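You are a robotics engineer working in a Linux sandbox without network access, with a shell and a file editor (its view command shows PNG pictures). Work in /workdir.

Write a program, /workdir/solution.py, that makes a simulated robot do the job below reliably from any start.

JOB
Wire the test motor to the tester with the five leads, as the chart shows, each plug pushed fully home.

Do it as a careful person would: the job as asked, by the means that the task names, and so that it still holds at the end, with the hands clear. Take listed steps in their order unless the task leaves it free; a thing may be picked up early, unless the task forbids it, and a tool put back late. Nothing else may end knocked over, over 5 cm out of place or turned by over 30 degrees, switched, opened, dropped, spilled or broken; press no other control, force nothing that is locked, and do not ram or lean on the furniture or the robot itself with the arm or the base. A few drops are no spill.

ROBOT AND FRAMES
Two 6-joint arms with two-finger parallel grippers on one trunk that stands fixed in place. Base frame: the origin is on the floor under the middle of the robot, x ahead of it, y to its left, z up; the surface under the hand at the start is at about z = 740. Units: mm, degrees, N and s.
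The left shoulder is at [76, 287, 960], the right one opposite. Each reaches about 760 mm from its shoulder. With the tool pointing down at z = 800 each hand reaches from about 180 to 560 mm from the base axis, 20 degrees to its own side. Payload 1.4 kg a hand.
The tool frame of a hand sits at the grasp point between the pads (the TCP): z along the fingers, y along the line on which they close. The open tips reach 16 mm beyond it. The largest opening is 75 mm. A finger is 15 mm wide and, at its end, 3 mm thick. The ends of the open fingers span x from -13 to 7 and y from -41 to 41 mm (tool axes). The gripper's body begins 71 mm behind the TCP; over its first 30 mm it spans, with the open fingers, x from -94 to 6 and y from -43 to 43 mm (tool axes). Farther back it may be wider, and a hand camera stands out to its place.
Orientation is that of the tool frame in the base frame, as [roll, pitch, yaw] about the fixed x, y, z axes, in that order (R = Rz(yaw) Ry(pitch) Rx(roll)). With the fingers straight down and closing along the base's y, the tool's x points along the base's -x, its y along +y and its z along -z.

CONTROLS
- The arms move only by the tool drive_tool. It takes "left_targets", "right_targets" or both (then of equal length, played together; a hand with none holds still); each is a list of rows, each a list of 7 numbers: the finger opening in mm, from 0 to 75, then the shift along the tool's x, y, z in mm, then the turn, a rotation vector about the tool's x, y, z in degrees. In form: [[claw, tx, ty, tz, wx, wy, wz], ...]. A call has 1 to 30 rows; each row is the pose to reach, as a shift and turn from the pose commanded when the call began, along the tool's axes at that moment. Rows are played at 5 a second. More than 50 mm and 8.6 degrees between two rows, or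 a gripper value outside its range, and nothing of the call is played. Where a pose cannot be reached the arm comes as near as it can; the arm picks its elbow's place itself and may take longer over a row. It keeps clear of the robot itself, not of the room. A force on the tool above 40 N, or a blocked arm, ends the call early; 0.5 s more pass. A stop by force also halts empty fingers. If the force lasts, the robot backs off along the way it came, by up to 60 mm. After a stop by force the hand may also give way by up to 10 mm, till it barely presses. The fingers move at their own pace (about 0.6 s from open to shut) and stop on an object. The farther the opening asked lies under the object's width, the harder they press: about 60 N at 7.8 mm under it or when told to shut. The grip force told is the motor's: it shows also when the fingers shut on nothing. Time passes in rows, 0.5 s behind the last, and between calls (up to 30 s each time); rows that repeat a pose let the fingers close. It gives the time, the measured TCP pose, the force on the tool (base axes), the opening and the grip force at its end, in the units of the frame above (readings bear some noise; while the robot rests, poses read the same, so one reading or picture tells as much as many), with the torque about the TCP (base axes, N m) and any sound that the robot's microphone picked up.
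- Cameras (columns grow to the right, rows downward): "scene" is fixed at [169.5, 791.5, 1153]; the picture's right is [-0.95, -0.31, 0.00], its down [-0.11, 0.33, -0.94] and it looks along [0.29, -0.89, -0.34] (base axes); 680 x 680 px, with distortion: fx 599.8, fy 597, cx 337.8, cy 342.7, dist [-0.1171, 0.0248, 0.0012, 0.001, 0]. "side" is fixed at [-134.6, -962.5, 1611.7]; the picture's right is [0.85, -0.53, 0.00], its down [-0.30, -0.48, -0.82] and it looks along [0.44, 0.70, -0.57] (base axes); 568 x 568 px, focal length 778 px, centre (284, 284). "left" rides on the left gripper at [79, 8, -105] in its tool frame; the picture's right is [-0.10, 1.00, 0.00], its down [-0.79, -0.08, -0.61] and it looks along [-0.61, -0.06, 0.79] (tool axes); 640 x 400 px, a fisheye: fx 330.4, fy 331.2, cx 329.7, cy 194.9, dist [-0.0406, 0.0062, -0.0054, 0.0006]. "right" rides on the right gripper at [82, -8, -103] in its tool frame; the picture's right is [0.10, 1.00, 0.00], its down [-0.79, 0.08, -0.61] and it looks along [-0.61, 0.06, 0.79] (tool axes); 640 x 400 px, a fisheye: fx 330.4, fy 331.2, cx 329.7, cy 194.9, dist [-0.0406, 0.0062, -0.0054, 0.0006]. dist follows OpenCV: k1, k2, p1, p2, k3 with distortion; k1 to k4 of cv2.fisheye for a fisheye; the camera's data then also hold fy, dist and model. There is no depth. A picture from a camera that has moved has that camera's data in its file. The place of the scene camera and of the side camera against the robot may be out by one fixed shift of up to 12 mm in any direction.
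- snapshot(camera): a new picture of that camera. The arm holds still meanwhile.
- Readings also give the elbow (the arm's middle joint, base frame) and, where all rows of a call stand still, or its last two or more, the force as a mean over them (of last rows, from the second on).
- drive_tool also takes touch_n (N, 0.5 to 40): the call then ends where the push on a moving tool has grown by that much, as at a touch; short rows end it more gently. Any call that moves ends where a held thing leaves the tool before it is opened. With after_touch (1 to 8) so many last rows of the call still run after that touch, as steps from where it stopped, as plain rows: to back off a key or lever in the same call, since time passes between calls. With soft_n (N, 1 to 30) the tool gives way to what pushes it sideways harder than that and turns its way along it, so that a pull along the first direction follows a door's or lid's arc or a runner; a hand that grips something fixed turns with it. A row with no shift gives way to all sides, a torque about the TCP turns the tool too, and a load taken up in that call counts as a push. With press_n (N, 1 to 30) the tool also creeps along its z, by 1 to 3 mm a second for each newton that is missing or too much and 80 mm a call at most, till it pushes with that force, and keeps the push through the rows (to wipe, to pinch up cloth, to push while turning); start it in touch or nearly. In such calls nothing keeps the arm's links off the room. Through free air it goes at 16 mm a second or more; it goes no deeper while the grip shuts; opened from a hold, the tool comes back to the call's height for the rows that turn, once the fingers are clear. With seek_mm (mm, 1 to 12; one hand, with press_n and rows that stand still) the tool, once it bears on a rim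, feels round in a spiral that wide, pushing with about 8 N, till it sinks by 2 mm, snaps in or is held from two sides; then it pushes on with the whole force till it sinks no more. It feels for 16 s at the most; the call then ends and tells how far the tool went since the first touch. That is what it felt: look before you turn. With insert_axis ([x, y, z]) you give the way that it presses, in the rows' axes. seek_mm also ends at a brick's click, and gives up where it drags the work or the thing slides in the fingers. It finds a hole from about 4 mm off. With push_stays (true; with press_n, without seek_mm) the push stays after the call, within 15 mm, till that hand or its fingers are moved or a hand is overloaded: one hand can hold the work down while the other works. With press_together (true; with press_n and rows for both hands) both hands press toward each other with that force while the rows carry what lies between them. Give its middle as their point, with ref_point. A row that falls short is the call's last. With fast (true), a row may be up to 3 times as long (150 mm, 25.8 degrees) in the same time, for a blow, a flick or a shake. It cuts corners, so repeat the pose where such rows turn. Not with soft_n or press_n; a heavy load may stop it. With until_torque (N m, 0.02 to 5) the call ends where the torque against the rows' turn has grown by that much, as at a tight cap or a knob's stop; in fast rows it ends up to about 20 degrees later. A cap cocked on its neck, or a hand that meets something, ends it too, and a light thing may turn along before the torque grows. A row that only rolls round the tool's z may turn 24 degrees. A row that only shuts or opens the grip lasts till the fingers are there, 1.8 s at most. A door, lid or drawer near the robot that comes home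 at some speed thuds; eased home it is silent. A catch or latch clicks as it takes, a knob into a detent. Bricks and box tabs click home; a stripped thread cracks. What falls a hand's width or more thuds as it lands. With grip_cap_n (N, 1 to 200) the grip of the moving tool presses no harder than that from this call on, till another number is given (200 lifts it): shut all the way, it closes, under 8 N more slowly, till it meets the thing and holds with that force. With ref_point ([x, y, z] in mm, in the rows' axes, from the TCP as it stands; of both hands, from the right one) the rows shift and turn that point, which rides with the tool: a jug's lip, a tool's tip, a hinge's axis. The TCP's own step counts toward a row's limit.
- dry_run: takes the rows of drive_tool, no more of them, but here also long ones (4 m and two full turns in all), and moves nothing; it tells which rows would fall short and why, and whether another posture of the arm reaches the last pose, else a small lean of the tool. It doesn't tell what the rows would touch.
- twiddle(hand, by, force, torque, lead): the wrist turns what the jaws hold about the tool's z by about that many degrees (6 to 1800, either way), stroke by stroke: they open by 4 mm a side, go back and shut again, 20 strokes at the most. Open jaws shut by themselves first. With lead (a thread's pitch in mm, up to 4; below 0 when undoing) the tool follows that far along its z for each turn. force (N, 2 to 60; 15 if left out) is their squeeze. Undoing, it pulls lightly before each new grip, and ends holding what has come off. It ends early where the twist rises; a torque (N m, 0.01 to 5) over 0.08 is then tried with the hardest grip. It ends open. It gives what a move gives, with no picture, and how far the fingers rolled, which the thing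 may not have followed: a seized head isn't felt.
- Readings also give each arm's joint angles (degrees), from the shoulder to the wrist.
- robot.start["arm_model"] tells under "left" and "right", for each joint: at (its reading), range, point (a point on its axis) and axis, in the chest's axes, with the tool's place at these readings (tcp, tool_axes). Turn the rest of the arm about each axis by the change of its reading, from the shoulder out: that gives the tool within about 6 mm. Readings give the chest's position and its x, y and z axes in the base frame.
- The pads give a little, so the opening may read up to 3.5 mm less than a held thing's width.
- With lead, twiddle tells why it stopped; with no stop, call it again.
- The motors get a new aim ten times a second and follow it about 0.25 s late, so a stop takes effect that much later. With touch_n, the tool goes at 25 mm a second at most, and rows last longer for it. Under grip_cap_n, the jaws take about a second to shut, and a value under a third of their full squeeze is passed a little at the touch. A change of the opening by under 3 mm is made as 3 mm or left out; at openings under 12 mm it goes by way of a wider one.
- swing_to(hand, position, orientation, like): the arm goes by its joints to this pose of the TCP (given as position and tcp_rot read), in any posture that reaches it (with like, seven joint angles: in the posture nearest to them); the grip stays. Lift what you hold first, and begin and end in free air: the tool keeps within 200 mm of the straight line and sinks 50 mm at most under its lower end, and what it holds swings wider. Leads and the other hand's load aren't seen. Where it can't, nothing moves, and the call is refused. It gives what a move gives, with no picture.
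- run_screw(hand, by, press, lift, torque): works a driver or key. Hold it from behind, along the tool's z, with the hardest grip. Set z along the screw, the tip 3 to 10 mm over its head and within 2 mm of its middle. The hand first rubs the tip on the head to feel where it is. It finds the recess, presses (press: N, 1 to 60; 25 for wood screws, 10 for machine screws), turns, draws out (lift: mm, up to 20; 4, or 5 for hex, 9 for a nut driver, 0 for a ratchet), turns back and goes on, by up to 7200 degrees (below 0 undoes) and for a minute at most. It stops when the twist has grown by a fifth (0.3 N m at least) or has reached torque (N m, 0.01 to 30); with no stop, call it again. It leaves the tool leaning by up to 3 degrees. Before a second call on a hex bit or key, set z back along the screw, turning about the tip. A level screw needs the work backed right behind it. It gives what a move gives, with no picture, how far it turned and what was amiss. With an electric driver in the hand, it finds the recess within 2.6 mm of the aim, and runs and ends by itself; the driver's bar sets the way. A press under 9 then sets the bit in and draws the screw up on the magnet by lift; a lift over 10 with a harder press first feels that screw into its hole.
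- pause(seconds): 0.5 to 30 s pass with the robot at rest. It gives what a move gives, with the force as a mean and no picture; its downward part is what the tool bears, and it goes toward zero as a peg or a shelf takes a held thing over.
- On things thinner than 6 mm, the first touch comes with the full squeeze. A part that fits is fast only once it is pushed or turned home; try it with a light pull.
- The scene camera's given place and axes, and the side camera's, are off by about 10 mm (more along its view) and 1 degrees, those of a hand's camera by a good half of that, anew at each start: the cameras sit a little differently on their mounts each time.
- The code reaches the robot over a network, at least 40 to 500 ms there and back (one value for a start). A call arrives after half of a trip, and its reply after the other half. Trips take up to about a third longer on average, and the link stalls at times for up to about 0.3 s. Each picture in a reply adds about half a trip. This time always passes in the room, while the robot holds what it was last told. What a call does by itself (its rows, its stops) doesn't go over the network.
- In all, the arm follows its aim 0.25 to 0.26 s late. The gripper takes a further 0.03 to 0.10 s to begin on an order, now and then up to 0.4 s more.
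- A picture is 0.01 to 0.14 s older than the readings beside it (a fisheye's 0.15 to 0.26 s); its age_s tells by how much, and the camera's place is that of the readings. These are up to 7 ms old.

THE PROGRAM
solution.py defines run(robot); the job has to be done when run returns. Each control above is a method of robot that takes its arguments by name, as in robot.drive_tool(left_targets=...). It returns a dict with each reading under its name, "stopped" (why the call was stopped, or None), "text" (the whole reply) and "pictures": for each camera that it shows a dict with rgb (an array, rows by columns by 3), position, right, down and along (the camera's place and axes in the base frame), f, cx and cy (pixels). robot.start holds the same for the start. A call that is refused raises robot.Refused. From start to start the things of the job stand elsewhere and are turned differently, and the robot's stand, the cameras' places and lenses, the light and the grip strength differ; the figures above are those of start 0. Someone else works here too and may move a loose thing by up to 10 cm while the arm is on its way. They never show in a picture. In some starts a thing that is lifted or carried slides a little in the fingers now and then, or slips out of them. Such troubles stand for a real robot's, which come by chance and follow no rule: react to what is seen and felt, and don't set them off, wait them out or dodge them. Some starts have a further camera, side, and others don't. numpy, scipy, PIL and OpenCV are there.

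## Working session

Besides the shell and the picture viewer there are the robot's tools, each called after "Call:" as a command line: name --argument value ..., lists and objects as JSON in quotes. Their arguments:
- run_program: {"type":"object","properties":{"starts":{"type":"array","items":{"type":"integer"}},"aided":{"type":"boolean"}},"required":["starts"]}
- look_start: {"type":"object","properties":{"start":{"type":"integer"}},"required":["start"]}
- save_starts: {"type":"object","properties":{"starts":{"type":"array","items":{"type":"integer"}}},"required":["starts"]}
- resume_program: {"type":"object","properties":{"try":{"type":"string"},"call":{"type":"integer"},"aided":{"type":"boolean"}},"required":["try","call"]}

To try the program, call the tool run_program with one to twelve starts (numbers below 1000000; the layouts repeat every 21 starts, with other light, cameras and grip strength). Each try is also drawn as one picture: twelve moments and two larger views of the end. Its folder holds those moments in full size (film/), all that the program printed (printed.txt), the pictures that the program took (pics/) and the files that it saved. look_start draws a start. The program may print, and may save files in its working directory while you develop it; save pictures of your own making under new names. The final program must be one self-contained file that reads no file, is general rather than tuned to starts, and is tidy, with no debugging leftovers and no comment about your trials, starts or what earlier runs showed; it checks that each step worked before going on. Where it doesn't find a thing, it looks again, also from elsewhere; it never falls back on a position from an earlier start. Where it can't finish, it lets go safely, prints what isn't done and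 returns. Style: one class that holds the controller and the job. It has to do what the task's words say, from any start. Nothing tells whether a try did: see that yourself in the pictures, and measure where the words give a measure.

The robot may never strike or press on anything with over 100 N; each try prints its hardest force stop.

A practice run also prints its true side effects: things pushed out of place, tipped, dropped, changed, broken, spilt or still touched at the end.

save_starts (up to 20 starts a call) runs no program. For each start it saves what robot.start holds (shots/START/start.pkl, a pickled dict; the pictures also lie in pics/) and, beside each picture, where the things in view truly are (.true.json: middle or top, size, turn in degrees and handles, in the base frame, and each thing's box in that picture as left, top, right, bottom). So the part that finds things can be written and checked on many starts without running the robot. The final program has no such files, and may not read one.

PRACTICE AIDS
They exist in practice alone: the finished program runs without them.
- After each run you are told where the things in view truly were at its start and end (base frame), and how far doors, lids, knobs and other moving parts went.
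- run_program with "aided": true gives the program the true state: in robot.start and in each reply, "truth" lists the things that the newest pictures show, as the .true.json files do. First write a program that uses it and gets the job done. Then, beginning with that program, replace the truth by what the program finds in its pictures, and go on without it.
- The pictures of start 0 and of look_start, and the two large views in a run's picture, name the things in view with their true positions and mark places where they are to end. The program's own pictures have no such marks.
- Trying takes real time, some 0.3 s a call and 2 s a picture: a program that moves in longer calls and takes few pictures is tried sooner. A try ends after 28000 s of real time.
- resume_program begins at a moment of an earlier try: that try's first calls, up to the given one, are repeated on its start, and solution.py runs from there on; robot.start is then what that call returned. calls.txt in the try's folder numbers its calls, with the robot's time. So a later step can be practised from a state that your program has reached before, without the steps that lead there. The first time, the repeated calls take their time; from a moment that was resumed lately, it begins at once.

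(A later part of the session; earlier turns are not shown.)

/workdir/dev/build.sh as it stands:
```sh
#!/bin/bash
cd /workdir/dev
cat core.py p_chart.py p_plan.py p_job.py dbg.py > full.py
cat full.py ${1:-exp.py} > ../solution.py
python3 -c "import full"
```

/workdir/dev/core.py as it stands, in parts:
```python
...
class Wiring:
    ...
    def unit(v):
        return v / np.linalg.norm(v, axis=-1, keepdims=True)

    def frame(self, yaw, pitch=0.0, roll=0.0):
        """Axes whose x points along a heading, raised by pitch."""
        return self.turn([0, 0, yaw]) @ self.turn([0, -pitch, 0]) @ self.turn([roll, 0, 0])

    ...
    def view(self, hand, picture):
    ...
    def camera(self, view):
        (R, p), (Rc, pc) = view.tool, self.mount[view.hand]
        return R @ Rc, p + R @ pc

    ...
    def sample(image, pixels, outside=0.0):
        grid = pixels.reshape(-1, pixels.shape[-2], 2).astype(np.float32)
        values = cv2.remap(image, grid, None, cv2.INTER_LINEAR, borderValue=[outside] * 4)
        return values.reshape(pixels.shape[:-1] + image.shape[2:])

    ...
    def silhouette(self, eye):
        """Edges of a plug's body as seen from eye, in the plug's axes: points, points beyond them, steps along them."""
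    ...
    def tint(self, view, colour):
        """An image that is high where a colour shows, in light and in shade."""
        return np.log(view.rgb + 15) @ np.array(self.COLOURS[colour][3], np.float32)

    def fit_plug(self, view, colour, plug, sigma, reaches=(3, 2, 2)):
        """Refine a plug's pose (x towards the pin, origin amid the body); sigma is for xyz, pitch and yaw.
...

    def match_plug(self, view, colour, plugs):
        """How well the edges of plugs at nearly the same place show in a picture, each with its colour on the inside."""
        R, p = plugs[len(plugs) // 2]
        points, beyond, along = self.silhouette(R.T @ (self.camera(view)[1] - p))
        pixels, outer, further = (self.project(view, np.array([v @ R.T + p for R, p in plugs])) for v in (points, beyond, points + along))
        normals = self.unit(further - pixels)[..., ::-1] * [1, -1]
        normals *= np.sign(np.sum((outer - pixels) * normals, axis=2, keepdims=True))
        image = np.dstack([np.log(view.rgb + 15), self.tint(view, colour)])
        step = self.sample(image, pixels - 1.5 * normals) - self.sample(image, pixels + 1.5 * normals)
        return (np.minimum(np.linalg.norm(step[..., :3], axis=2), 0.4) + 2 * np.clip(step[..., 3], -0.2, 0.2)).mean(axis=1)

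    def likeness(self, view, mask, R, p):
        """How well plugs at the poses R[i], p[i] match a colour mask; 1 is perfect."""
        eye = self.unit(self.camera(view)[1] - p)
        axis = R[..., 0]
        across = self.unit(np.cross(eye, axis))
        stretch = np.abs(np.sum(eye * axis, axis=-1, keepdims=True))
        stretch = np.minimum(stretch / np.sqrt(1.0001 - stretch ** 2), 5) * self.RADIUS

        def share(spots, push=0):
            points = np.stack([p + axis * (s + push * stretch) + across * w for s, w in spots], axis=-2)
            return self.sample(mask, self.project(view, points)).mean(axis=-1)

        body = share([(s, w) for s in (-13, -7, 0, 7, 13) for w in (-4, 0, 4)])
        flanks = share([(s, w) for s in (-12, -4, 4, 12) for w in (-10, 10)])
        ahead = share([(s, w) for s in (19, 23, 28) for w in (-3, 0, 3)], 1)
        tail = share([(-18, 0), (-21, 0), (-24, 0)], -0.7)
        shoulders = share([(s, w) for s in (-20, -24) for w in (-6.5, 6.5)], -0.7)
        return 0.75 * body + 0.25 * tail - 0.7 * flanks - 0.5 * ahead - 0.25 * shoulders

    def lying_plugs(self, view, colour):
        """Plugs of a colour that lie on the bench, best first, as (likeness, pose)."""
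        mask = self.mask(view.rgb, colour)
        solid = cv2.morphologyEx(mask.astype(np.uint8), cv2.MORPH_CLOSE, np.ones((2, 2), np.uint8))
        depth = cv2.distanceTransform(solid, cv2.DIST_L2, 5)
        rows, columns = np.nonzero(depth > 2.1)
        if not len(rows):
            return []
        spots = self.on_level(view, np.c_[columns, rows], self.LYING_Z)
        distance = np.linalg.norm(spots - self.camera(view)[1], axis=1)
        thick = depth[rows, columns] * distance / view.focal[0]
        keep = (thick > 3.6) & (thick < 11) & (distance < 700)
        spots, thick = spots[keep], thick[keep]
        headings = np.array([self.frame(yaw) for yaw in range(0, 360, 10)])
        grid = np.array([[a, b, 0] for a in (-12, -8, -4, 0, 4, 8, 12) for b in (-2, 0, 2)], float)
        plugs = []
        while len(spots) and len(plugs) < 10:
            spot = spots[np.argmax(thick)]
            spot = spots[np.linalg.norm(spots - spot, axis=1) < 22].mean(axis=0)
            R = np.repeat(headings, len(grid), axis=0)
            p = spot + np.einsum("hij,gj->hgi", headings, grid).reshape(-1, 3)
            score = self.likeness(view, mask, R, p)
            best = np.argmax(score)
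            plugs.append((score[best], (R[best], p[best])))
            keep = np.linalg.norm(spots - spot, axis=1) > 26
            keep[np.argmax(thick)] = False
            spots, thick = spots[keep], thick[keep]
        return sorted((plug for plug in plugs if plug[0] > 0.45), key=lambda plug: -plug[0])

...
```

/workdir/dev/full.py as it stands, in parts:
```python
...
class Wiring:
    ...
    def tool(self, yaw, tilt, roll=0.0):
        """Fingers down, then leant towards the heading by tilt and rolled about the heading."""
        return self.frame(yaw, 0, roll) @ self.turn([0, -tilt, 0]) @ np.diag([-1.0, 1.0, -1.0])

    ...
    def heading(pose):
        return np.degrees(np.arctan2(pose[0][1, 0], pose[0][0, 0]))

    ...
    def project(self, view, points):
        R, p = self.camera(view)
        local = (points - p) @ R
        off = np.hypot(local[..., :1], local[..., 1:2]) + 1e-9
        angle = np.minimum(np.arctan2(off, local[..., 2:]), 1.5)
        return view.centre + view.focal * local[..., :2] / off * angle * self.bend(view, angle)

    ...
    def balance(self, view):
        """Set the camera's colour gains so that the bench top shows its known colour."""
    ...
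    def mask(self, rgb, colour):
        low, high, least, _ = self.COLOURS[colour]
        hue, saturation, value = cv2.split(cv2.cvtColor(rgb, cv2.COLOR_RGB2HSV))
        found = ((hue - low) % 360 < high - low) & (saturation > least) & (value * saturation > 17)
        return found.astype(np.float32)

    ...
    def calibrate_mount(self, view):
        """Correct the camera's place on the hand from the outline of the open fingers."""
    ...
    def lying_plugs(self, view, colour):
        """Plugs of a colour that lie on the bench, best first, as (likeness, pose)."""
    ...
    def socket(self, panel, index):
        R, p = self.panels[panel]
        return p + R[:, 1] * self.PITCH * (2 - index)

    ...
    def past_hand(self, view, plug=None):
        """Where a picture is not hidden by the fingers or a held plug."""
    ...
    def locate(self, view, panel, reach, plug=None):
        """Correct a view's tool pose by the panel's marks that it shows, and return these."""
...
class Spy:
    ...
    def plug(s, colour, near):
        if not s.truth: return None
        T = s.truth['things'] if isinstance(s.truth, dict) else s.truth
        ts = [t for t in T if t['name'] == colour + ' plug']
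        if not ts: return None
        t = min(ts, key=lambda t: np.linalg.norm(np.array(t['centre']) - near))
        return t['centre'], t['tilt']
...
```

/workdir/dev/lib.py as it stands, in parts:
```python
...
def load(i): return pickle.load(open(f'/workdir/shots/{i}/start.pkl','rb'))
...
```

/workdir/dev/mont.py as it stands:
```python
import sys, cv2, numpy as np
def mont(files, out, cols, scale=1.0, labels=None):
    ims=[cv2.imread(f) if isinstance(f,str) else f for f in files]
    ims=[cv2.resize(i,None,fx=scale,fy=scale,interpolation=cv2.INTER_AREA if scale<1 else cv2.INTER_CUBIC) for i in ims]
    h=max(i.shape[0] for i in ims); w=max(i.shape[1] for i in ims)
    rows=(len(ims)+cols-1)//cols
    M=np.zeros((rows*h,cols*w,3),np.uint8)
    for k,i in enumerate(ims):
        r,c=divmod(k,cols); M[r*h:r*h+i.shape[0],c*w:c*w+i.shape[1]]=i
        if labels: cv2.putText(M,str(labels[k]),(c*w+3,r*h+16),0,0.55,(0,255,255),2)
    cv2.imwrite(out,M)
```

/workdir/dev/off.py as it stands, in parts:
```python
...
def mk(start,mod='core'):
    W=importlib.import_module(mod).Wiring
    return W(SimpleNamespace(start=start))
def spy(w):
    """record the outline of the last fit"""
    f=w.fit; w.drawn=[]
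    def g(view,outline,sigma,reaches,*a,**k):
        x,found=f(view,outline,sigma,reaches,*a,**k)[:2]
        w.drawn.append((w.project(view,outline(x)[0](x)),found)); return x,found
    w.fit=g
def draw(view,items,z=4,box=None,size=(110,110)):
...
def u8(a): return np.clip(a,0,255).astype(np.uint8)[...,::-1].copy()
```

View /workdir/view/a.png

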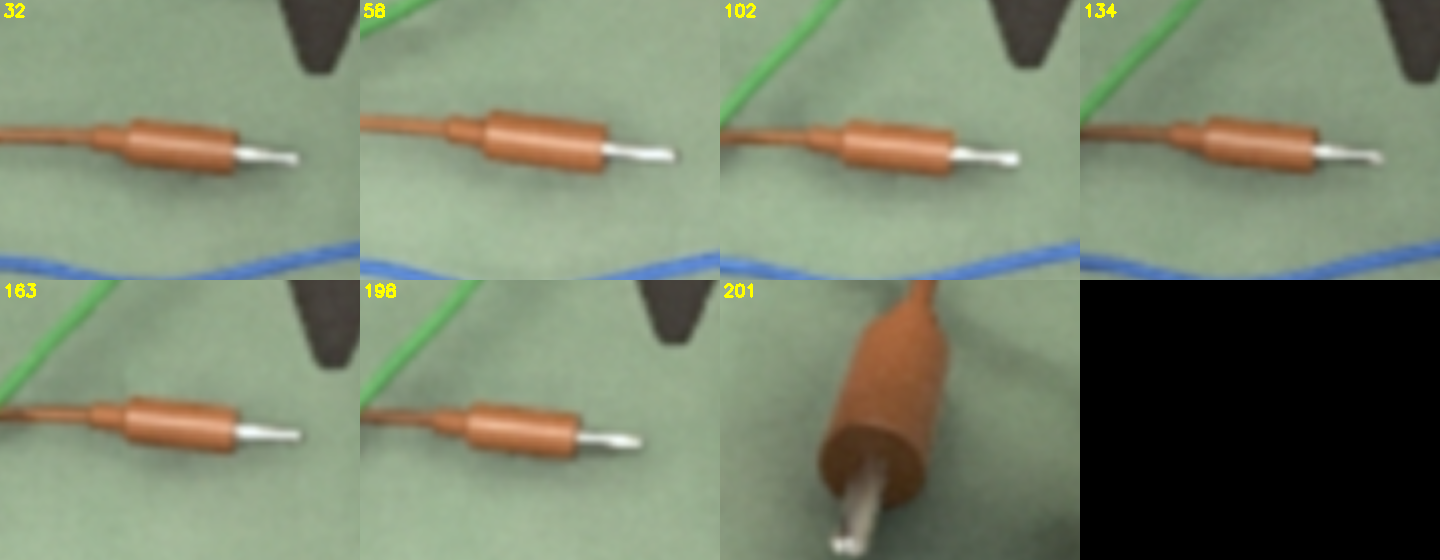

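```bash
cd /workdir/dev && cat > t10.py <<'EOF'
from off import *
import full,copy
dd,V,items=pickle.load(open('/workdir/cks/v021.pkl','rb')); w=full.Wiring.__new__(full.Wiring); w.__dict__.update(dd); spy(w)
ims=[];L=[]
for n in (32,102,134,198,100,137,196,163):
    v=V[n]
    c0=w.project(v,np.array([[407,-284,746.5]]))[0]
    print(n,v.hand,c0,[(round(float(l),2),w.describe('brown',p)) for l,p in w.lying_plugs(v,'brown')])
    m=copy.copy(v); m.rgb=v.rgb*(0.4+0.6*w.mask(v.rgb,'brown'))[...,None]
    ims.append(draw(m,[],4,c0,(90,70))); L.append(str(n))
mont(ims,'/workdir/view/a.png',4,1,L)
EOF
python3 t10.py
```

```text
32 right [358.4 128. ] []
102 right [355.7 126.5] []
134 right [364.2 130.3] []
198 right [357.3 125.6] []
100 left [ 28.6 179.6] [(1.0, '(410 260 746 y90 p0.0)'), (0.72, '(410 -300 746 y-80 p0.0)'), (0.65, '(230 -100 746 y-90 p0.0)'), (0.53, '(229 -193 746 y-70 p0.0)'), (0.5, '(236 -39 746 y80 p0.0)')]
137 left [ 39.5 176. ] [(0.99, '(410 259 746 y90 p0.0)'), (0.69, '(403 -285 746 y90 p0.0)'), (0.67, '(202 -119 746 y70 p0.0)'), (0.65, '(227 -197 746 y60 p0.0)'), (0.57, '(205 -269 746 y-60 p0.0)'), (0.53, '(229 -103 746 y70 p0.0)'), (0.51, '(204 -250 746 y-110 p0.0)'), (0.47, '(192 -206 746 y140 p0.0)')]
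196 left [ 27.5 184.3] [(0.76, '(507 166 746 y0 p0.0)'), (0.73, '(201 -148 746 y-90 p0.0)'), (0.73, '(405 -273 746 y90 p0.0)'), (0.51, '(211 -223 746 y-40 p0.0)')]
163 right [362.  131.7] []
```

View /workdir/view/a.png

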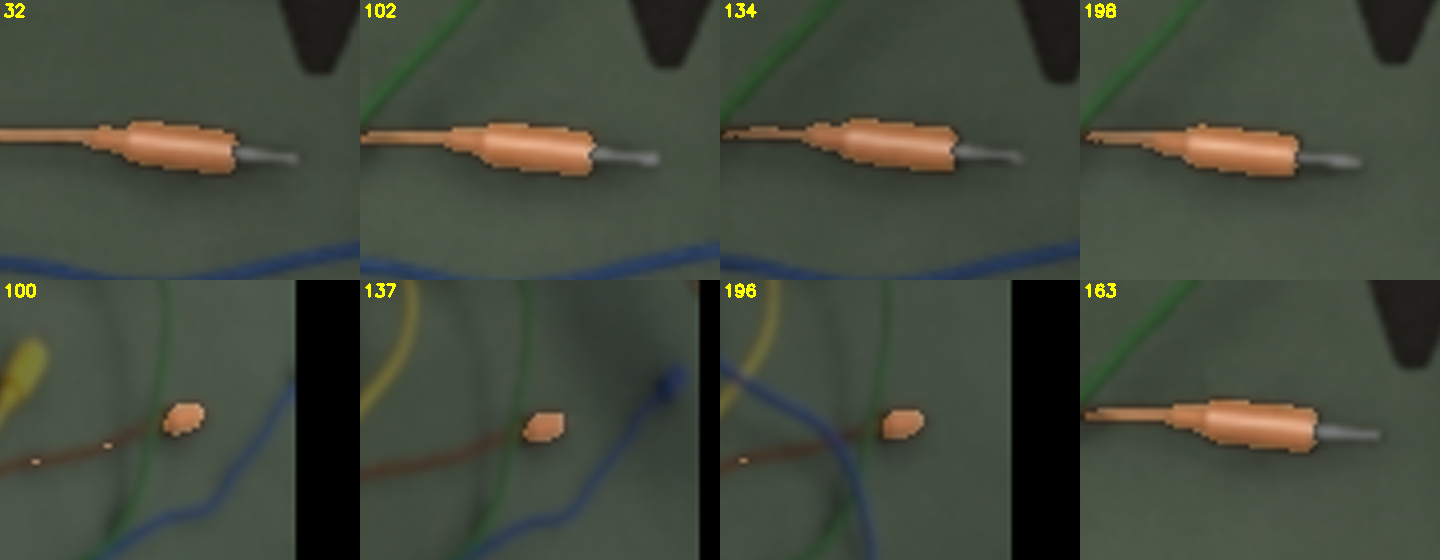

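```bash
cd /workdir/dev && cat > t10.py <<'EOF'
from off import *
import full,copy
dd,V,items=pickle.load(open('/workdir/cks/v021.pkl','rb')); w=full.Wiring.__new__(full.Wiring); w.__dict__.update(dd); spy(w)
ims=[u8(V[n].rgb)[::-1,::-1].copy() for n in (196,198)]
for s in (2,3):
    st=load(s); ims+=[u8(st['pictures'][h]['rgb'])[::-1,::-1].copy() for h in('left','right')]
mont(ims,'/workdir/view/a.png',2,1,['196','198','2l','2r','3l','3r'])
EOF
python3 t10.py
```

```text
(no output)
```

View /workdir/view/a.png

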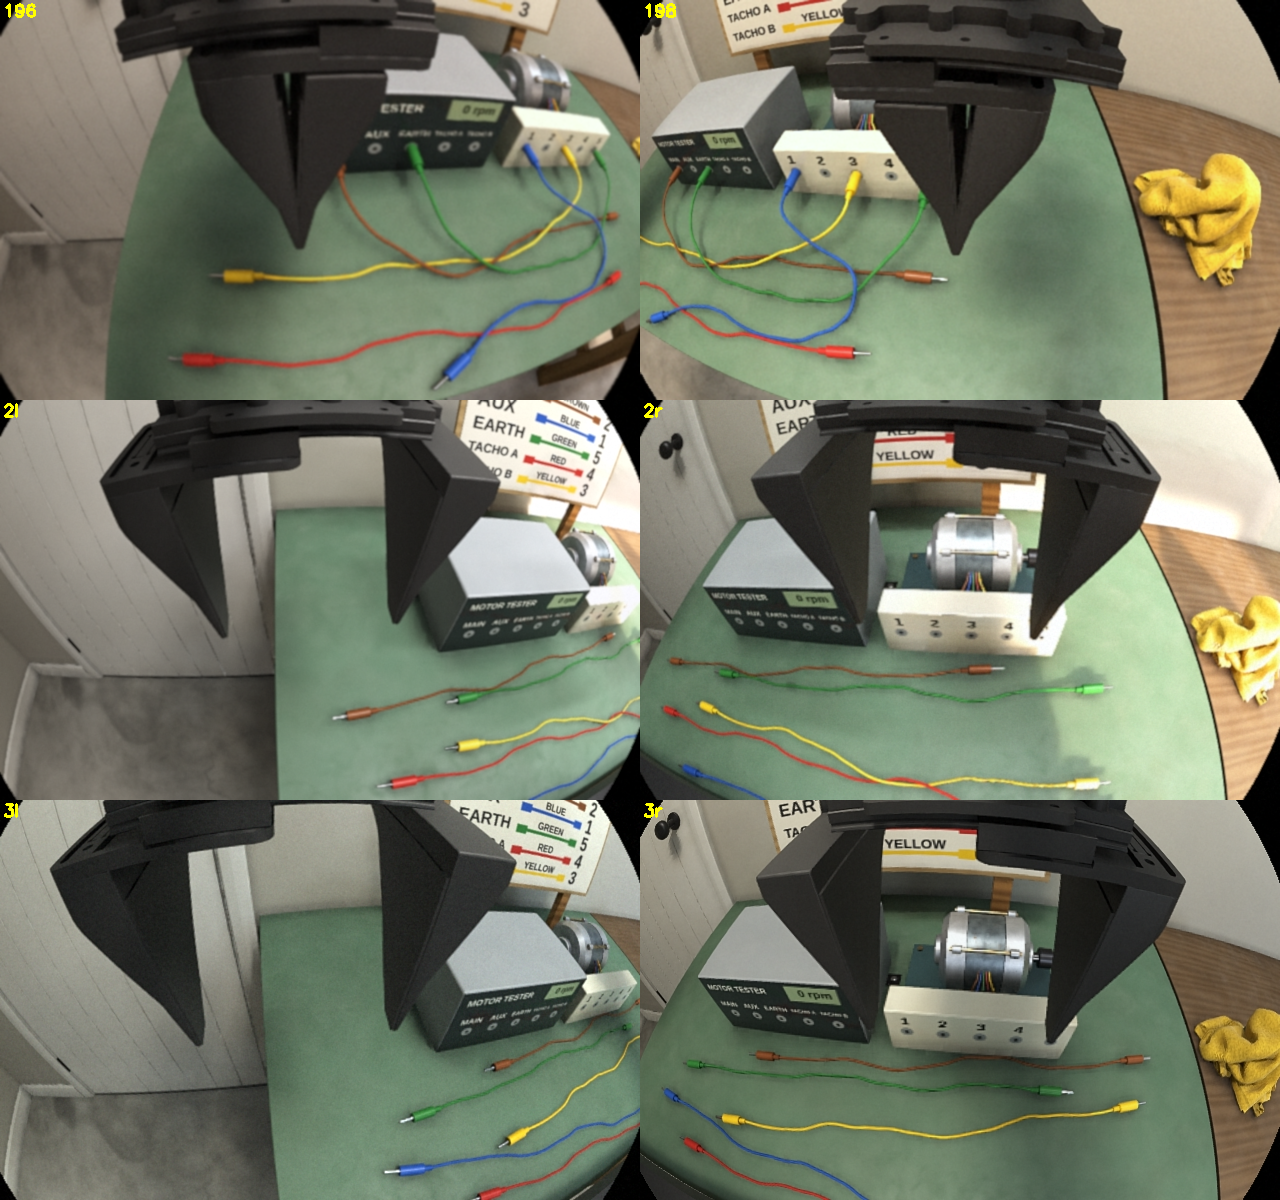

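```bash
cd /workdir/dev && python3 - <<'EOF'
s=open('core.py').read()
a=s.index('    def match_plug('); b=s.index('    def likeness(')
s=s[:a]+'''    def search_plug(self, view, colour, plug, along, across, up, pitches=(0,), yaws=(0,)):
        """Among poses shifted and turned from a plug's, the one whose edges show best with its colour inside: (score, pose)."""
        image = np.dstack([np.log(view.rgb + 15), self.tint(view, colour)])
        places = plug[1] + np.array(list(itertools.product(along, across, up))) @ plug[0].T
        options = []
        for pitch, yaw in itertools.product(pitches, yaws):
            R = plug[0] @ self.frame(yaw, pitch)
            points, beyond, step = self.silhouette(R.T @ (self.camera(view)[1] - plug[1]))
            middle, outer, further = (self.project(view, v @ R.T + plug[1]) for v in (points, beyond, points + step))
            normals = self.unit(further - middle)[:, ::-1] * [1, -1]
            normals *= 1.5 * np.sign(np.sum((outer - middle) * normals, axis=1, keepdims=True))
            pixels = self.project(view, places[:, None] + points @ R.T)
            fall = np.nan_to_num(self.sample(image, pixels - normals, np.nan) - self.sample(image, pixels + normals, np.nan))
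            score = (np.minimum(np.linalg.norm(fall[..., :3], axis=2), 0.4) + 2 * np.clip(fall[..., 3], -0.2, 0.2)).mean(axis=1)
            options.append((score.max(), (R, places[score.argmax()])))
        return max(options, key=lambda option: option[0])

    def cable_lead(self, view, colour, plug):
        """How much more of a lead's colour shows behind a plug than before it, in square millimetres."""
        R, p = plug
        eye = self.camera(view)[1]
        right = self.unit(np.cross(p - eye, R[:, 0]))
        down = self.unit(np.cross(p - eye, right))
        disc = np.array([a * right + b * down for a in range(-9, 10) for b in range(-9, 10) if np.hypot(a, b) < 9.5])
        mask = self.mask(view.rgb, colour)
        body = self.project(view, self.silhouette(R.T @ (eye - p))[0] * [1.08, 1.15, 1.15] @ R.T + p)
        cv2.fillConvexPoly(mask, cv2.convexHull(body.round().astype(np.int32)), 0)
        behind, before = (self.sample(mask, self.project(view, p + s * R[:, 0] + disc)).sum() for s in (-31, 31))
        return behind - before

'''+s[b:]
s=s.replace('''        rows, columns = np.nonzero(depth > 2.1)
''','''        on_bench = cv2.blur(np.float32(view.rgb[..., 1] > view.rgb[..., 0] + 3), (41, 41)) > 0.25
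        rows, columns = np.nonzero((depth > 2.1) & on_bench & (cv2.blur(mask, (71, 71)) < 0.3))
''').replace("(distance < 700)","(distance < 520)")
open('core.py','w').write(s)
EOF
./build.sh; cat > t9.py <<'EOF'
from off import *
import full,re,itertools,time
dd,V,items=pickle.load(open('/workdir/cks/v021.pkl','rb')); w=full.Wiring.__new__(full.Wiring); w.__dict__.update(dd); spy(w)
ims=[];L=[]; rng=np.random.default_rng(0)
for t,n,c,l in items:
    if t!='spot': continue
    v=V[n]; m=re.search(r'\((-?\d+) (-?\d+) (\d+) y(-?\d+).*T\((-?\d+) (-?\d+)',l); x,y,z,yaw,tx,ty=map(float,m.groups())
    P=w.frame(yaw+rng.normal()*4),np.array([tx-12+rng.normal()*4,ty+rng.normal()*4,w.LYING_Z])
    t0=time.time()
    sc,b=w.search_plug(v,c,P,np.arange(-24,24.1,1.5),np.arange(-16,16.1,1),[0],yaws=range(-15,16,5))
    p,f=w.fit_plug(v,c,b,(3,2,1.5,1,4))
    print(n,c,'%.2f %.2f'%(sc,f),'%.0f'%w.cable_lead(v,c,p),w.describe(c,b),w.describe(c,p),l.split(']')[1],'%.2f'%(time.time()-t0))
    im=draw(v,w.drawn[-1:],2.5,None,(80,110)); ims.append(im); L.append(str(n))
mont(ims,'/workdir/view/a.png',8,1,L)
EOF
python3 t9.py
```

```text
35 green 0.64 0.68 60 (476 -312 746 y-88 p0.0) (478 -315 745 y-88 p-0.2)  (479 -317 744 y-89 p1.0) T(488 -314 746 t90) 0.13
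64 green 0.60 0.73 47 (465 220 746 y81 p0.0) (465 218 747 y81 p1.6)  (463 211 750 y81 p-0.9) T(471 206 747 t90) 0.12
71 green 0.56 0.71 47 (460 207 746 y81 p0.0) (460 207 747 y83 p0.9)  (460 208 747 y81 p-0.7) T(471 206 747 t90) 0.12
105 yellow 0.75 0.74 66 (444 -186 746 y-60 p0.0) (444 -185 748 y-61 p1.4)  (444 -186 748 y-60 p-0.2) T(456 -188 747 t90) 0.12
140 blue 0.72 0.81 54 (416 -447 746 y-75 p0.0) (416 -450 746 y-76 p1.9)  (416 -450 746 y-76 p0.5) T(429 -448 746 t90) 0.12
169 brown 0.61 0.65 49 (414 260 746 y92 p0.0) (414 260 747 y90 p1.1)  (414 260 747 y90 p-0.3) T(426 261 746 t90) 0.12
201 brown 0.68 0.86 -31 (405 -279 746 y91 p0.0) (405 -275 744 y89 p0.1)  (405 -276 744 y89 p0.6) T(420 -283 747 t90) 0.12
236 yellow 0.70 0.64 71 (391 274 746 y94 p0.0) (390 275 747 y96 p0.6)  (391 275 748 y94 p-0.6) T(402 275 747 t90) 0.11
249 yellow 0.72 0.63 61 (429 272 746 y74 p0.0) (429 271 748 y73 p0.5)  (429 273 748 y75 p-0.1) T(440 273 747 t90) 0.12
262 yellow 0.66 0.59 59 (443 272 746 y73 p0.0) (442 270 747 y73 p0.7)  (442 270 749 y72 p0.5) T(454 272 746 t90) 0.10
275 yellow 0.69 0.74 63 (456 270 746 y69 p0.0) (454 268 748 y68 p1.1)  (455 269 748 y68 p0.1) T(466 270 746 t90) 0.09
288 yellow 0.67 0.54 61 (458 271 746 y69 p0.0) (458 270 747 y67 p0.8)  (457 269 748 y67 p0.5) T(469 271 746 t90) 0.08
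322 red 0.76 0.69 53 (310 -213 746 y-80 p0.0) (310 -215 746 y-80 p1.1)  (310 -216 746 y-82 p0.3) T(322 -216 747 t90) 0.10
353 blue 0.73 0.87 78 (311 54 746 y114 p0.0) (310 54 748 y113 p-0.1)  (311 54 747 y113 p-1.0) T(323 50 747 t89) 0.10
368 blue 0.70 0.83 54 (331 100 746 y81 p0.0) (331 100 747 y82 p-0.3)  (332 102 746 y81 p-0.0) T(342 101 746 t90) 0.10
381 blue 0.69 0.69 51 (345 104 746 y68 p0.0) (344 103 747 y68 p0.5)  (346 107 746 y69 p-0.1) T(356 105 747 t90) 0.12
394 blue 0.69 0.68 53 (348 106 746 y62 p0.0) (347 105 747 y65 p-0.4)  (344 102 749 y65 p0.6) T(359 106 746 t90) 0.11
407 blue 0.70 0.69 51 (349 109 746 y65 p0.0) (349 107 747 y64 p-0.0)  (350 109 746 y65 p1.3) T(361 109 746 t90) 0.12
420 blue 0.68 0.63 52 (355 115 746 y61 p0.0) (354 113 747 y60 p0.4)  (355 115 747 y61 p2.6) T(367 115 746 t90) 0.12
433 blue 0.65 0.59 55 (358 118 746 y57 p0.0) (357 117 747 y58 p0.5)  (360 120 746 y59 p0.5) T(370 118 746 t90) 0.10
447 blue 0.72 0.63 56 (364 121 746 y57 p0.0) (364 121 747 y55 p0.6)  (368 126 744 y54 p1.4) T(376 123 747 t90) 0.09
483 red 0.75 0.71 55 (302 229 746 y92 p0.0) (302 227 749 y94 p0.8)  (302 224 750 y94 p2.0) T(314 215 747 t90) 0.09
```

View /workdir/view/a.png

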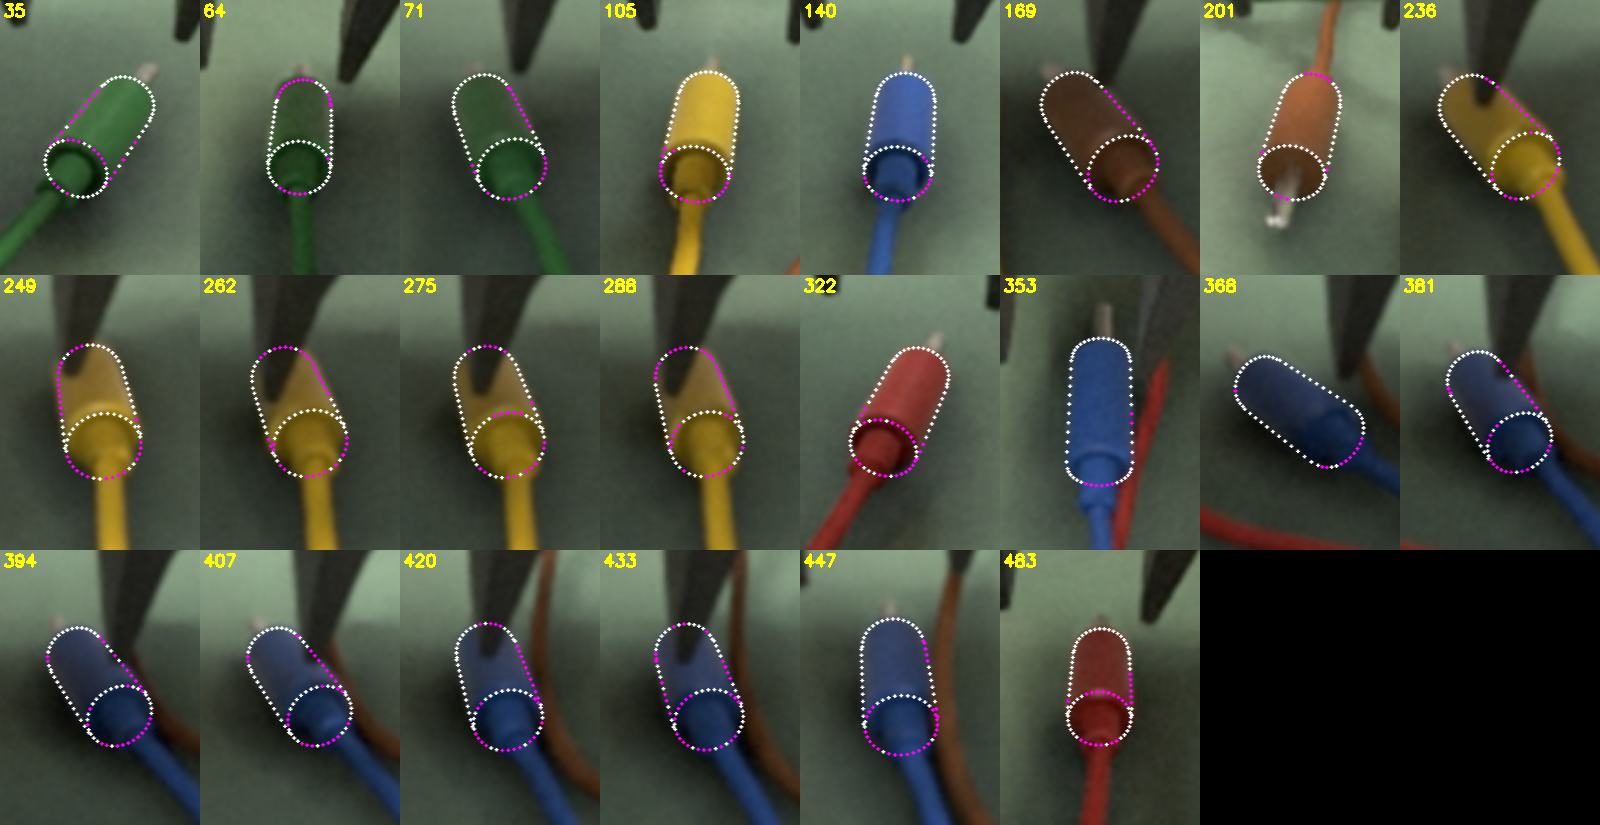

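```bash
cd /workdir/dev && cat > t11.py <<'EOF'
from off import *
import full,re,itertools,time
dd,V,items=pickle.load(open('/workdir/cks/v021.pkl','rb')); w=full.Wiring.__new__(full.Wiring); w.__dict__.update(dd); spy(w)
ims=[];L=[]
seq=[(56,'green',('motor',4)),(98,'green',('tester',2)),(132,'yellow',('motor',2)),(161,'blue',('motor',0)),(194,'brown',('tester',0)),(228,'brown',('motor',1)),(315,'yellow',('tester',4)),(345,'red',('motor',3)),(475,'blue',('tester',1)),(510,'red',('tester',3))]
for n,c,key in seq:
    v=V[n]; w.filled[key]=c
    seen=w.locate(v,key[0],10)
    R=w.panels[key[0]][0]; P=R,w.socket(*key)-15*R[:,0]
    t0=time.time()
    sc,b=w.search_plug(v,c,P,np.arange(-16,3.1,.5),(-.7,0,.7),[0])
    p,f=w.fit_plug(v,c,b,(2,.5,.3,.5,1))
    print(n,c,len(seen),'%.2f %.2f'%(sc,f),(b[1]-P[1])@R,(p[1]-P[1])@R,[t['centre'] for t in (v.truth['things'] if isinstance(v.truth,dict) else v.truth) if t['name']==c+' plug' and abs(t['centre'][1]-P[1][1])<20],'%.2f'%(time.time()-t0))
    im=draw(v,w.drawn[-1:],3,None,(90,110)); ims.append(im); L.append(str(n))
mont(ims,'/workdir/view/a.png',5,1,L)
EOF
python3 t11.py
```

```text
56 green 9 0.71 0.83 [-5. -0.  0.] [-5.1  0.1 -0.1] [[513.0, -277.0, 785.0]] 0.03
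98 green 9 0.69 0.79 [-1.5 -0.   0. ] [-1.7  0.1  0.1] [[519.0, 85.0, 785.0]] 0.02
132 yellow 8 0.77 0.73 [ 2. -0.  0.] [ 1.1 -0.  -0.1] [[519.0, -187.0, 785.0]] 0.02
161 blue 7 0.73 0.79 [-0.5  0.   0. ] [ 1.5 -0.2  0. ] [[519.0, -97.0, 785.0]] 0.02
194 brown 7 0.69 0.76 [-3. -0.  0.] [-2.9  0.1  0.1] [[519.0, 175.0, 785.0]] 0.02
228 brown 6 0.30 0.30 [-10.    0.7   0. ] [-9.4  0.7 -0. ] [[482.0, -143.0, 747.0]] 0.02
315 yellow 6 0.77 0.75 [-1.5  0.7  0. ] [-1.6  0.2  0.1] [[519.0, -5.0, 785.0]] 0.02
345 red 5 0.76 0.81 [-1.  0.  0.] [ 1.2 -0.  -0. ] [[519.0, -232.0, 785.0]] 0.02
475 blue 6 0.60 0.50 [-12.5   0.7   0. ] [-11.8   0.6   0.1] [[511.0, 130.0, 784.0]] 0.02
510 red 4 0.75 0.72 [-8. -0.  0.] [-8.  -0.2  0.2] [[513.0, 40.0, 785.0]] 0.02
```

View /workdir/view/a.png

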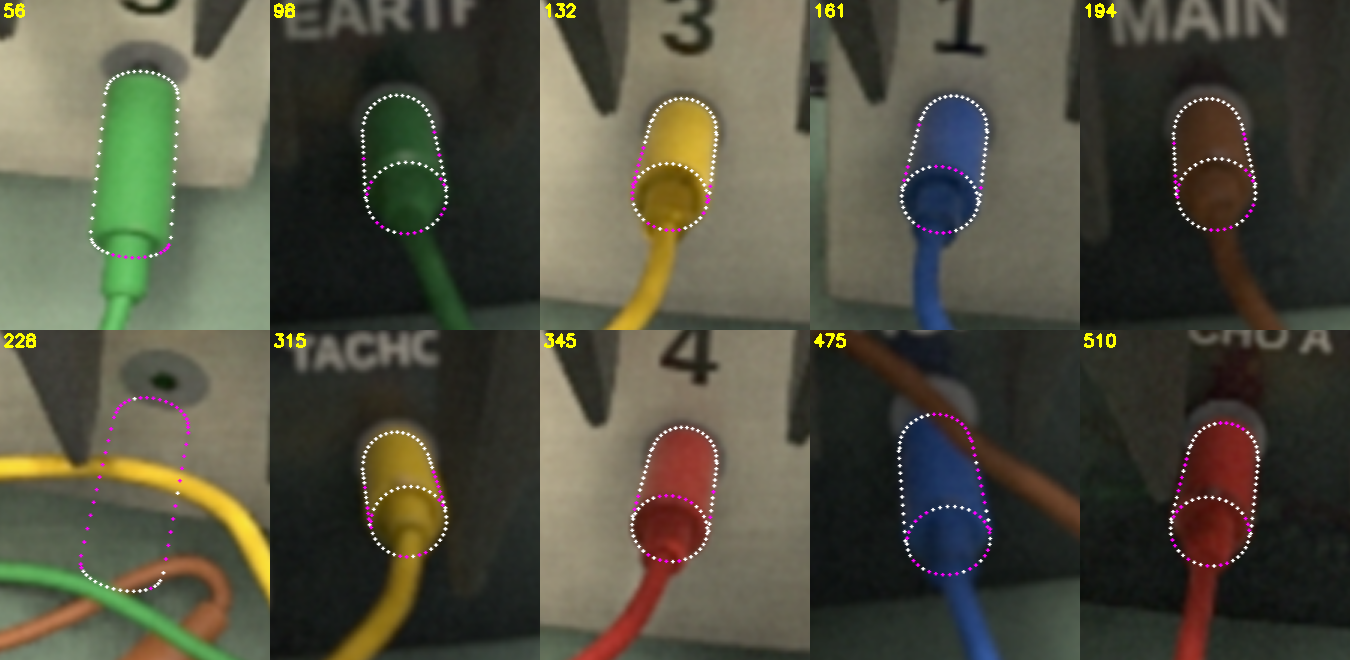

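```bash
cd /workdir/dev && cat > t12.py <<'EOF'
from off import *
import full,re,itertools,time
rows=[]
def test(w,v,T,tag,bias):
    for c in w.COLOURS:
        tp=[np.array(t['centre'])+bias for t in T if t['name']==c+' plug']
        got=[]
        for lk,p in w.lying_plugs(v,c):
            sc,b=w.search_plug(v,c,p,range(-4,5),(-2,-1,0,1,2),[0],yaws=(-8,-4,0,4,8))
            q,f=w.fit_plug(v,c,b,(2,1,1,1,4))
            d=min([np.linalg.norm((q[1]-t)[:2]) for t in tp]+[999]); dist=np.linalg.norm(q[1]-w.camera(v)[1])
            cl=w.cable_lead(v,c,q)
            rows.append((tag,c,d,dist,lk,sc,f,cl,w.heading(q),q[1][1])); got.append(q[1])
        for t in tp:
            px=w.project(v,t[None])[0]; dist=np.linalg.norm(t-w.camera(v)[1])
            if t[2]<760 and dist<480 and 15<px[0]<625 and 12<px[1]<388 and w.past_hand(v)[int(px[1]),int(px[0])] and not any(np.linalg.norm(g-t)<40 for g in got): print('missed',tag,c,t,px,'%.0f'%dist)
for s in range(40):
    st=load(s); w=mk(st,'full')
    for h in w.HANDS:
        v=w.view(h,st['pictures'][h]); w.balance(v); w.calibrate_mount(v)
        T=json.load(open('/workdir/shots/%d/pics/000_%s.true.json'%(s,h))); T=T['things'] if isinstance(T,dict) else T
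        test(w,v,T,'%d%s'%(s,h[0]),np.zeros(3))
dd,V,items=pickle.load(open('/workdir/cks/v021.pkl','rb')); w=full.Wiring.__new__(full.Wiring); w.__dict__.update(dd)
for n,v in V.items():
    if n>28 and v.tool[1][2]>930: test(w,v,v.truth['things'] if isinstance(v.truth,dict) else v.truth,'r%d'%n,np.array([-12,0,0]))
pickle.dump(rows,open('/workdir/cks/rows.pkl','wb'))
A=np.array([r[2:] for r in rows]); tp=A[:,0]<45
for name,m in(('TP',tp),('FP',~tp)):
    print(name,m.sum()); print(np.percentile(A[m][:,2:6],[0,1,5,25,50,75,95,99,100],axis=0))
for r in rows:
    if (r[2]<45 and (r[4]+r[5]<1.25 or r[7]<25)) or (r[2]>=45 and r[4]+r[5]>1.1): print(r[:2],np.array(r[2:]))
EOF
python3 t12.py 2>&1 | tail -120
```

```text
('r376', 'yellow') [161.9 363.5   0.7   0.5   0.5  48.1  79.9  45.5]
('r376', 'yellow') [ 98.  472.4   0.7   0.7   0.3  32.9 140.9 -84.6]
('r376', 'yellow') [117.  435.6   0.6   0.5   0.3  42.8 151.4 -54.7]
('r376', 'yellow') [ 54.6 494.1   0.6   0.7   0.7 137.2 -15.  -37.3]
('r376', 'yellow') [ 75.  508.8   0.5   0.6   0.7 277.    1.3 -38.8]
('r376', 'green') [ 20.7 424.    0.6   0.4   0.4 113.4 171.9  65.2]
('r378', 'brown') [ 422.7  499.6    0.6    0.5    0.6  116.7  175.1 -566.7]
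('r378', 'brown') [   8.8  431.9    0.5    0.5    0.8    0.7  137.4 -149. ]
('r378', 'yellow') [163.9 501.5   0.8   0.6   0.5 -33.2 -87.9  38.5]
('r378', 'yellow') [  78.5  464.6    0.8    0.5    0.4  111.5  -34.9 -108.9]
('r378', 'yellow') [ 91.  462.4   0.7   0.6   0.3  89.3 141.7 -91.8]
('r378', 'yellow') [102.5 450.1   0.7   0.5   0.5  63.1 -25.2 -80.9]
('r378', 'green') [185.2 464.6   0.6   0.5   0.7  69.2  98.4 -13.4]
('r389', 'yellow') [  75.6  510.     0.9    0.8    0.7   68.9  -55.6 -115.9]
('r389', 'yellow') [165.3 368.1   0.8   0.6   0.3  71.4  95.6  41.9]
('r389', 'yellow') [122.3 429.4   0.7   0.5   0.4 -11.  -41.2 -44.3]
('r389', 'yellow') [ 36.7 446.6   0.7   0.5   0.3  13.5 143.8 -19.8]
('r389', 'yellow') [ 99.6 462.5   0.7   0.6   0.5  -0.5 -31.1 -72.7]
('r389', 'yellow') [ 66.5 414.7   0.6   0.5   0.3  -0.6 126.   14.1]
('r389', 'yellow') [148.8 396.    0.6   0.5   0.4  49.8 119.2  -4.7]
('r389', 'yellow') [116.  438.5   0.6   0.6   0.2  41.3 152.2 -53.6]
('r389', 'yellow') [ 53.5 496.    0.6   0.7   0.7 156.1 -15.8 -37. ]
('r389', 'green') [ 26.5 433.9   0.6   0.6   0.7   3.3 178.   65.2]
('r391', 'brown') [   3.1  434.9    0.6    0.6    0.7   37.5  162.1 -153.8]
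('r391', 'yellow') [  69.6  464.     0.8    0.5    0.4  109.   -58.4 -117.4]
('r391', 'yellow') [163.2 502.1   0.8   0.6   0.5 -11.9 -89.8  38. ]
('r391', 'yellow') [ 96.4 453.8   0.7   0.5   0.4  65.8  -9.9 -76.7]
('r391', 'yellow') [ 89.9 463.5   0.7   0.5   0.4 102.7 142.6 -90.6]
('r391', 'yellow') [113.4 449.6   0.7   0.5   0.4  -6.4  -7.5 -65.2]
('r391', 'yellow') [147.6 468.9   0.7   0.5   0.6 -51.5 -68.3 -10.7]
('r391', 'green') [185.7 464.1   0.6   0.5   0.7  61.6  98.5 -15.2]
('r402', 'yellow') [  77.1  505.     0.9    0.8    0.7   74.8  -54.7 -115.2]
('r402', 'yellow') [  75.9  506.2    0.8    0.7    0.6   81.5  -52.2 -116.1]
('r402', 'yellow') [161.4 365.    0.7   0.5   0.5  56.   79.9  44.1]
('r402', 'yellow') [ 91.7 393.7   0.7   0.4   0.2  35.1 128.2  33.1]
('r402', 'yellow') [ 32.7 450.5   0.7   0.5   0.4  -3.  -36.3 -25.6]
('r402', 'yellow') [ 99.4 470.6   0.7   0.7   0.3  47.8 140.6 -83.9]
('r402', 'yellow') [ 49.7 490.    0.6   0.7   0.6 107.2 -20.  -37.1]
('r402', 'yellow') [117.9 435.    0.6   0.6   0.2  39.1 151.9 -53.6]
('r402', 'green') [ 26.  429.9   0.6   0.5   0.6  11.6 172.8  64.2]
('r404', 'brown') [ 420.   495.2    0.6    0.5    0.6  -66.4   -5.6 -566.7]
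('r404', 'brown') [   2.5  431.3    0.6    0.6    0.7   28.8  159.2 -154.5]
('r404', 'yellow') [  67.2  460.4    0.8    0.5    0.2  136.4  -57.7 -119.8]
('r404', 'yellow') [164.5 503.5   0.8   0.6   0.5  -6.   84.5  44.3]
('r404', 'yellow') [ 90.5 459.2   0.7   0.5   0.4  62.6 146.4 -90.6]
('r404', 'yellow') [102.4 447.8   0.7   0.6   0.6  57.8 -22.3 -80.5]
('r404', 'yellow') [147.7 465.2   0.7   0.5   0.6 -53.9 -67.4 -11.1]
('r415', 'yellow') [  82.1  500.3    0.9    0.8    0.6   86.8  -50.7 -110.8]
('r415', 'yellow') [  78.1  503.7    0.9    0.8    0.7   68.4  -53.8 -114. ]
('r415', 'yellow') [161.9 363.8   0.7   0.5   0.5  66.3  79.2  46.2]
('r415', 'yellow') [ 99.5 462.    0.7   0.6   0.4 -15.7 -30.1 -75.9]
('r415', 'yellow') [ 98.7 486.7   0.7   0.7   0.4  -2.8 136.3 -97.6]
('r415', 'yellow') [ 52.4 491.8   0.7   0.7   0.7 138.9 -19.2 -36.5]
('r415', 'yellow') [ 64.9 413.2   0.6   0.5   0.2   9.6 -47.   11.5]
('r415', 'yellow') [ 30.3 455.5   0.6   0.5   0.3  70.9 153.4 -28.7]
('r415', 'yellow') [  33.4  475.7    0.5    0.7    0.5   47.  -169.1  -33.9]
('r417', 'brown') [ 422.1  500.7    0.7    0.5    0.5   60.1 -175.9 -567.4]
('r417', 'brown') [   2.3  430.8    0.7    0.6    0.6   34.5  161.1 -154.3]
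('r417', 'yellow') [164.1 502.    0.8   0.6   0.6 -17.1  84.5  43.5]
('r417', 'yellow') [  69.3  459.9    0.8    0.5    0.3  128.1  -58.6 -117.7]
('r417', 'yellow') [147.7 463.8   0.7   0.5   0.5 -42.8 -71.3 -12.4]
('r417', 'yellow') [ 88.6 461.9   0.7   0.5   0.4 159.  123.  -90.3]
('r417', 'yellow') [112.2 445.9   0.7   0.4   0.5  48.5 142.1 -63.8]
('r417', 'yellow') [ 95.6 450.6   0.6   0.5   0.4  86.9  -2.6 -76.8]
('r417', 'green') [   5.5  409.7    0.9    0.5    0.5   19.3    9.4 -271.5]
('r417', 'green') [184.9 462.    0.6   0.5   0.7  62.4  96.4 -12.3]
('r428', 'brown') [ 251.9  512.9    0.8    0.5    0.6   31.4  -83.1 -184.5]
('r428', 'yellow') [  77.2  506.3    0.9    0.7    0.7   74.6  -52.6 -114.9]
('r428', 'yellow') [ 35.3 446.6   0.7   0.5   0.4  -7.7 140.9 -20.8]
('r428', 'yellow') [165.  365.5   0.7   0.6   0.5  81.7  98.7  43.6]
('r428', 'yellow') [ 86.4 398.7   0.7   0.5   0.1  19.4 129.4  28.8]
('r428', 'yellow') [101.8 456.7   0.7   0.6   0.6  20.4 145.9 -70. ]
('r428', 'yellow') [149.9 393.7   0.6   0.5   0.4  36.6 116.7  -4.8]
('r428', 'yellow') [105.9 448.1   0.6   0.6   0.5  -9.3 -28.6 -63.1]
('r428', 'yellow') [  31.1  474.1    0.6    0.6    0.5  140.1 -166.8  -34.7]
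('r428', 'yellow') [ 48.1 491.2   0.6   0.8   0.6  55.  -24.5 -37.2]
('r428', 'green') [ 25.5 431.3   0.6   0.6   0.7  -0.9 177.8  65.2]
('r430', 'brown') [   2.4  429.7    0.6    0.6    0.7   32.9  161.4 -154.4]
('r430', 'yellow') [  68.9  458.8    0.8    0.5    0.2  122.5  -58.4 -118.1]
('r430', 'yellow') [167.7 500.1   0.8   0.6   0.6  61.8  98.9  42.1]
('r430', 'yellow') [103.1 446.5   0.7   0.5   0.4  68.1 -19.3 -78. ]
('r430', 'yellow') [103.1 446.4   0.7   0.5   0.4  67.7 -19.8 -78.2]
('r430', 'yellow') [ 90.7 457.8   0.7   0.5   0.4  66.6 147.7 -91.4]
('r430', 'yellow') [146.8 462.7   0.7   0.5   0.5 -53.  -68.2 -13.6]
('r430', 'yellow') [  22.5  434.4    0.6    0.6    0.7  199.7  161.4 -165.9]
('r430', 'green') [185.7 460.5   0.6   0.5   0.7  61.   97.9 -14.2]
('r441', 'yellow') [  79.1  509.     0.9    0.7    0.7   86.5  -51.1 -113. ]
('r441', 'yellow') [ 30.9 458.7   0.8   0.5   0.3 -33.1 -31.9 -26.3]
('r441', 'yellow') [160.2 370.7   0.7   0.5   0.5  43.2  78.2  41.8]
('r441', 'yellow') [102.2 461.9   0.7   0.7   0.5  -7.2 -31.6 -71.1]
('r441', 'yellow') [118.6 439.4   0.7   0.6   0.2  62.6 151.7 -53.3]
('r441', 'yellow') [149.5 398.5   0.7   0.5   0.5  31.1 116.2  -6.4]
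('r441', 'yellow') [ 58.  425.2   0.6   0.5   0.2 -12.2 130.3   4.9]
('r441', 'yellow') [ 75.4 410.3   0.6   0.5   0.4  20.9 127.3  22.5]
('r441', 'yellow') [ 52.2 499.3   0.6   0.7   0.5  83.  -23.7 -38.6]
('r444', 'brown') [ 419.4  496.4    0.7    0.5    0.7   60.  -179.  -566.8]
('r444', 'yellow') [  75.6  463.3    0.8    0.4    0.3  128.6  -35.9 -111.6]
('r444', 'yellow') [170.4 503.6   0.8   0.6   0.5  50.3  95.2  43.5]
('r444', 'yellow') [103.7 448.5   0.7   0.6   0.5  56.8 -23.7 -81.1]
('r444', 'yellow') [ 90.1 462.4   0.7   0.5   0.5  65.5 147.5 -91.3]
('r444', 'yellow') [150.4 468.    0.6   0.6   0.6  33.8 110.3  -9. ]
('r444', 'green') [188.7 460.4   0.6   0.5   0.7  54.4  97.5 -18.2]
('r477', 'brown') [ 69.  420.    0.7   0.6   0.5  88.2  12.  107.2]
('r477', 'brown') [ 48.8 402.8   0.7   0.6   0.4   9.7 178.8 126.5]
('r477', 'yellow') [  78.2  508.2    0.8    0.7    0.6   68.7  -50.  -113.6]
('r477', 'yellow') [129.  430.    0.7   0.5   0.4  -0.7 -43.8 -46.5]
('r477', 'yellow') [ 99.2 486.9   0.7   0.6   0.4  -6.4 -35.1 -92.7]
('r477', 'yellow') [160.9 372.1   0.7   0.5   0.6 -17.5 -94.   36.7]
('r477', 'yellow') [ 54.6 498.3   0.7   0.7   0.8 165.2 -13.5 -36.8]
('r477', 'yellow') [109.2 453.4   0.7   0.6   0.3   5.7 147.1 -67. ]
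('r477', 'yellow') [  29.7  474.4    0.6    0.6    0.5  164.8 -176.2  -34.3]
('r477', 'green') [ 24.3 433.6   0.6   0.5   0.6  67.4 171.9  64.9]
('r477', 'blue') [ 16.6 409.6   0.8   0.7   0.7   1.8 173.9 117.5]
('r480', 'brown') [ 401.9  497.2    0.6    0.5    0.7  -71.2   -6.3 -566.9]
('r480', 'yellow') [169.8 515.8   0.8   0.6   0.5  79.4  74.6  60. ]
('r480', 'yellow') [  71.8  462.     0.8    0.4    0.3  152.1  -46.  -115.3]
('r480', 'yellow') [ 93.9 457.3   0.8   0.6   0.5 120.3 132.3 -92.5]
('r480', 'yellow') [163.8 492.9   0.7   0.5   0.7  26.4 -90.4  30.9]
('r480', 'yellow') [107.7 445.2   0.7   0.5   0.2  48.3 -14.5 -77. ]
('r480', 'green') [  20.6  401.7    0.7    0.5    0.5   78.5  -18.2 -264.7]
```

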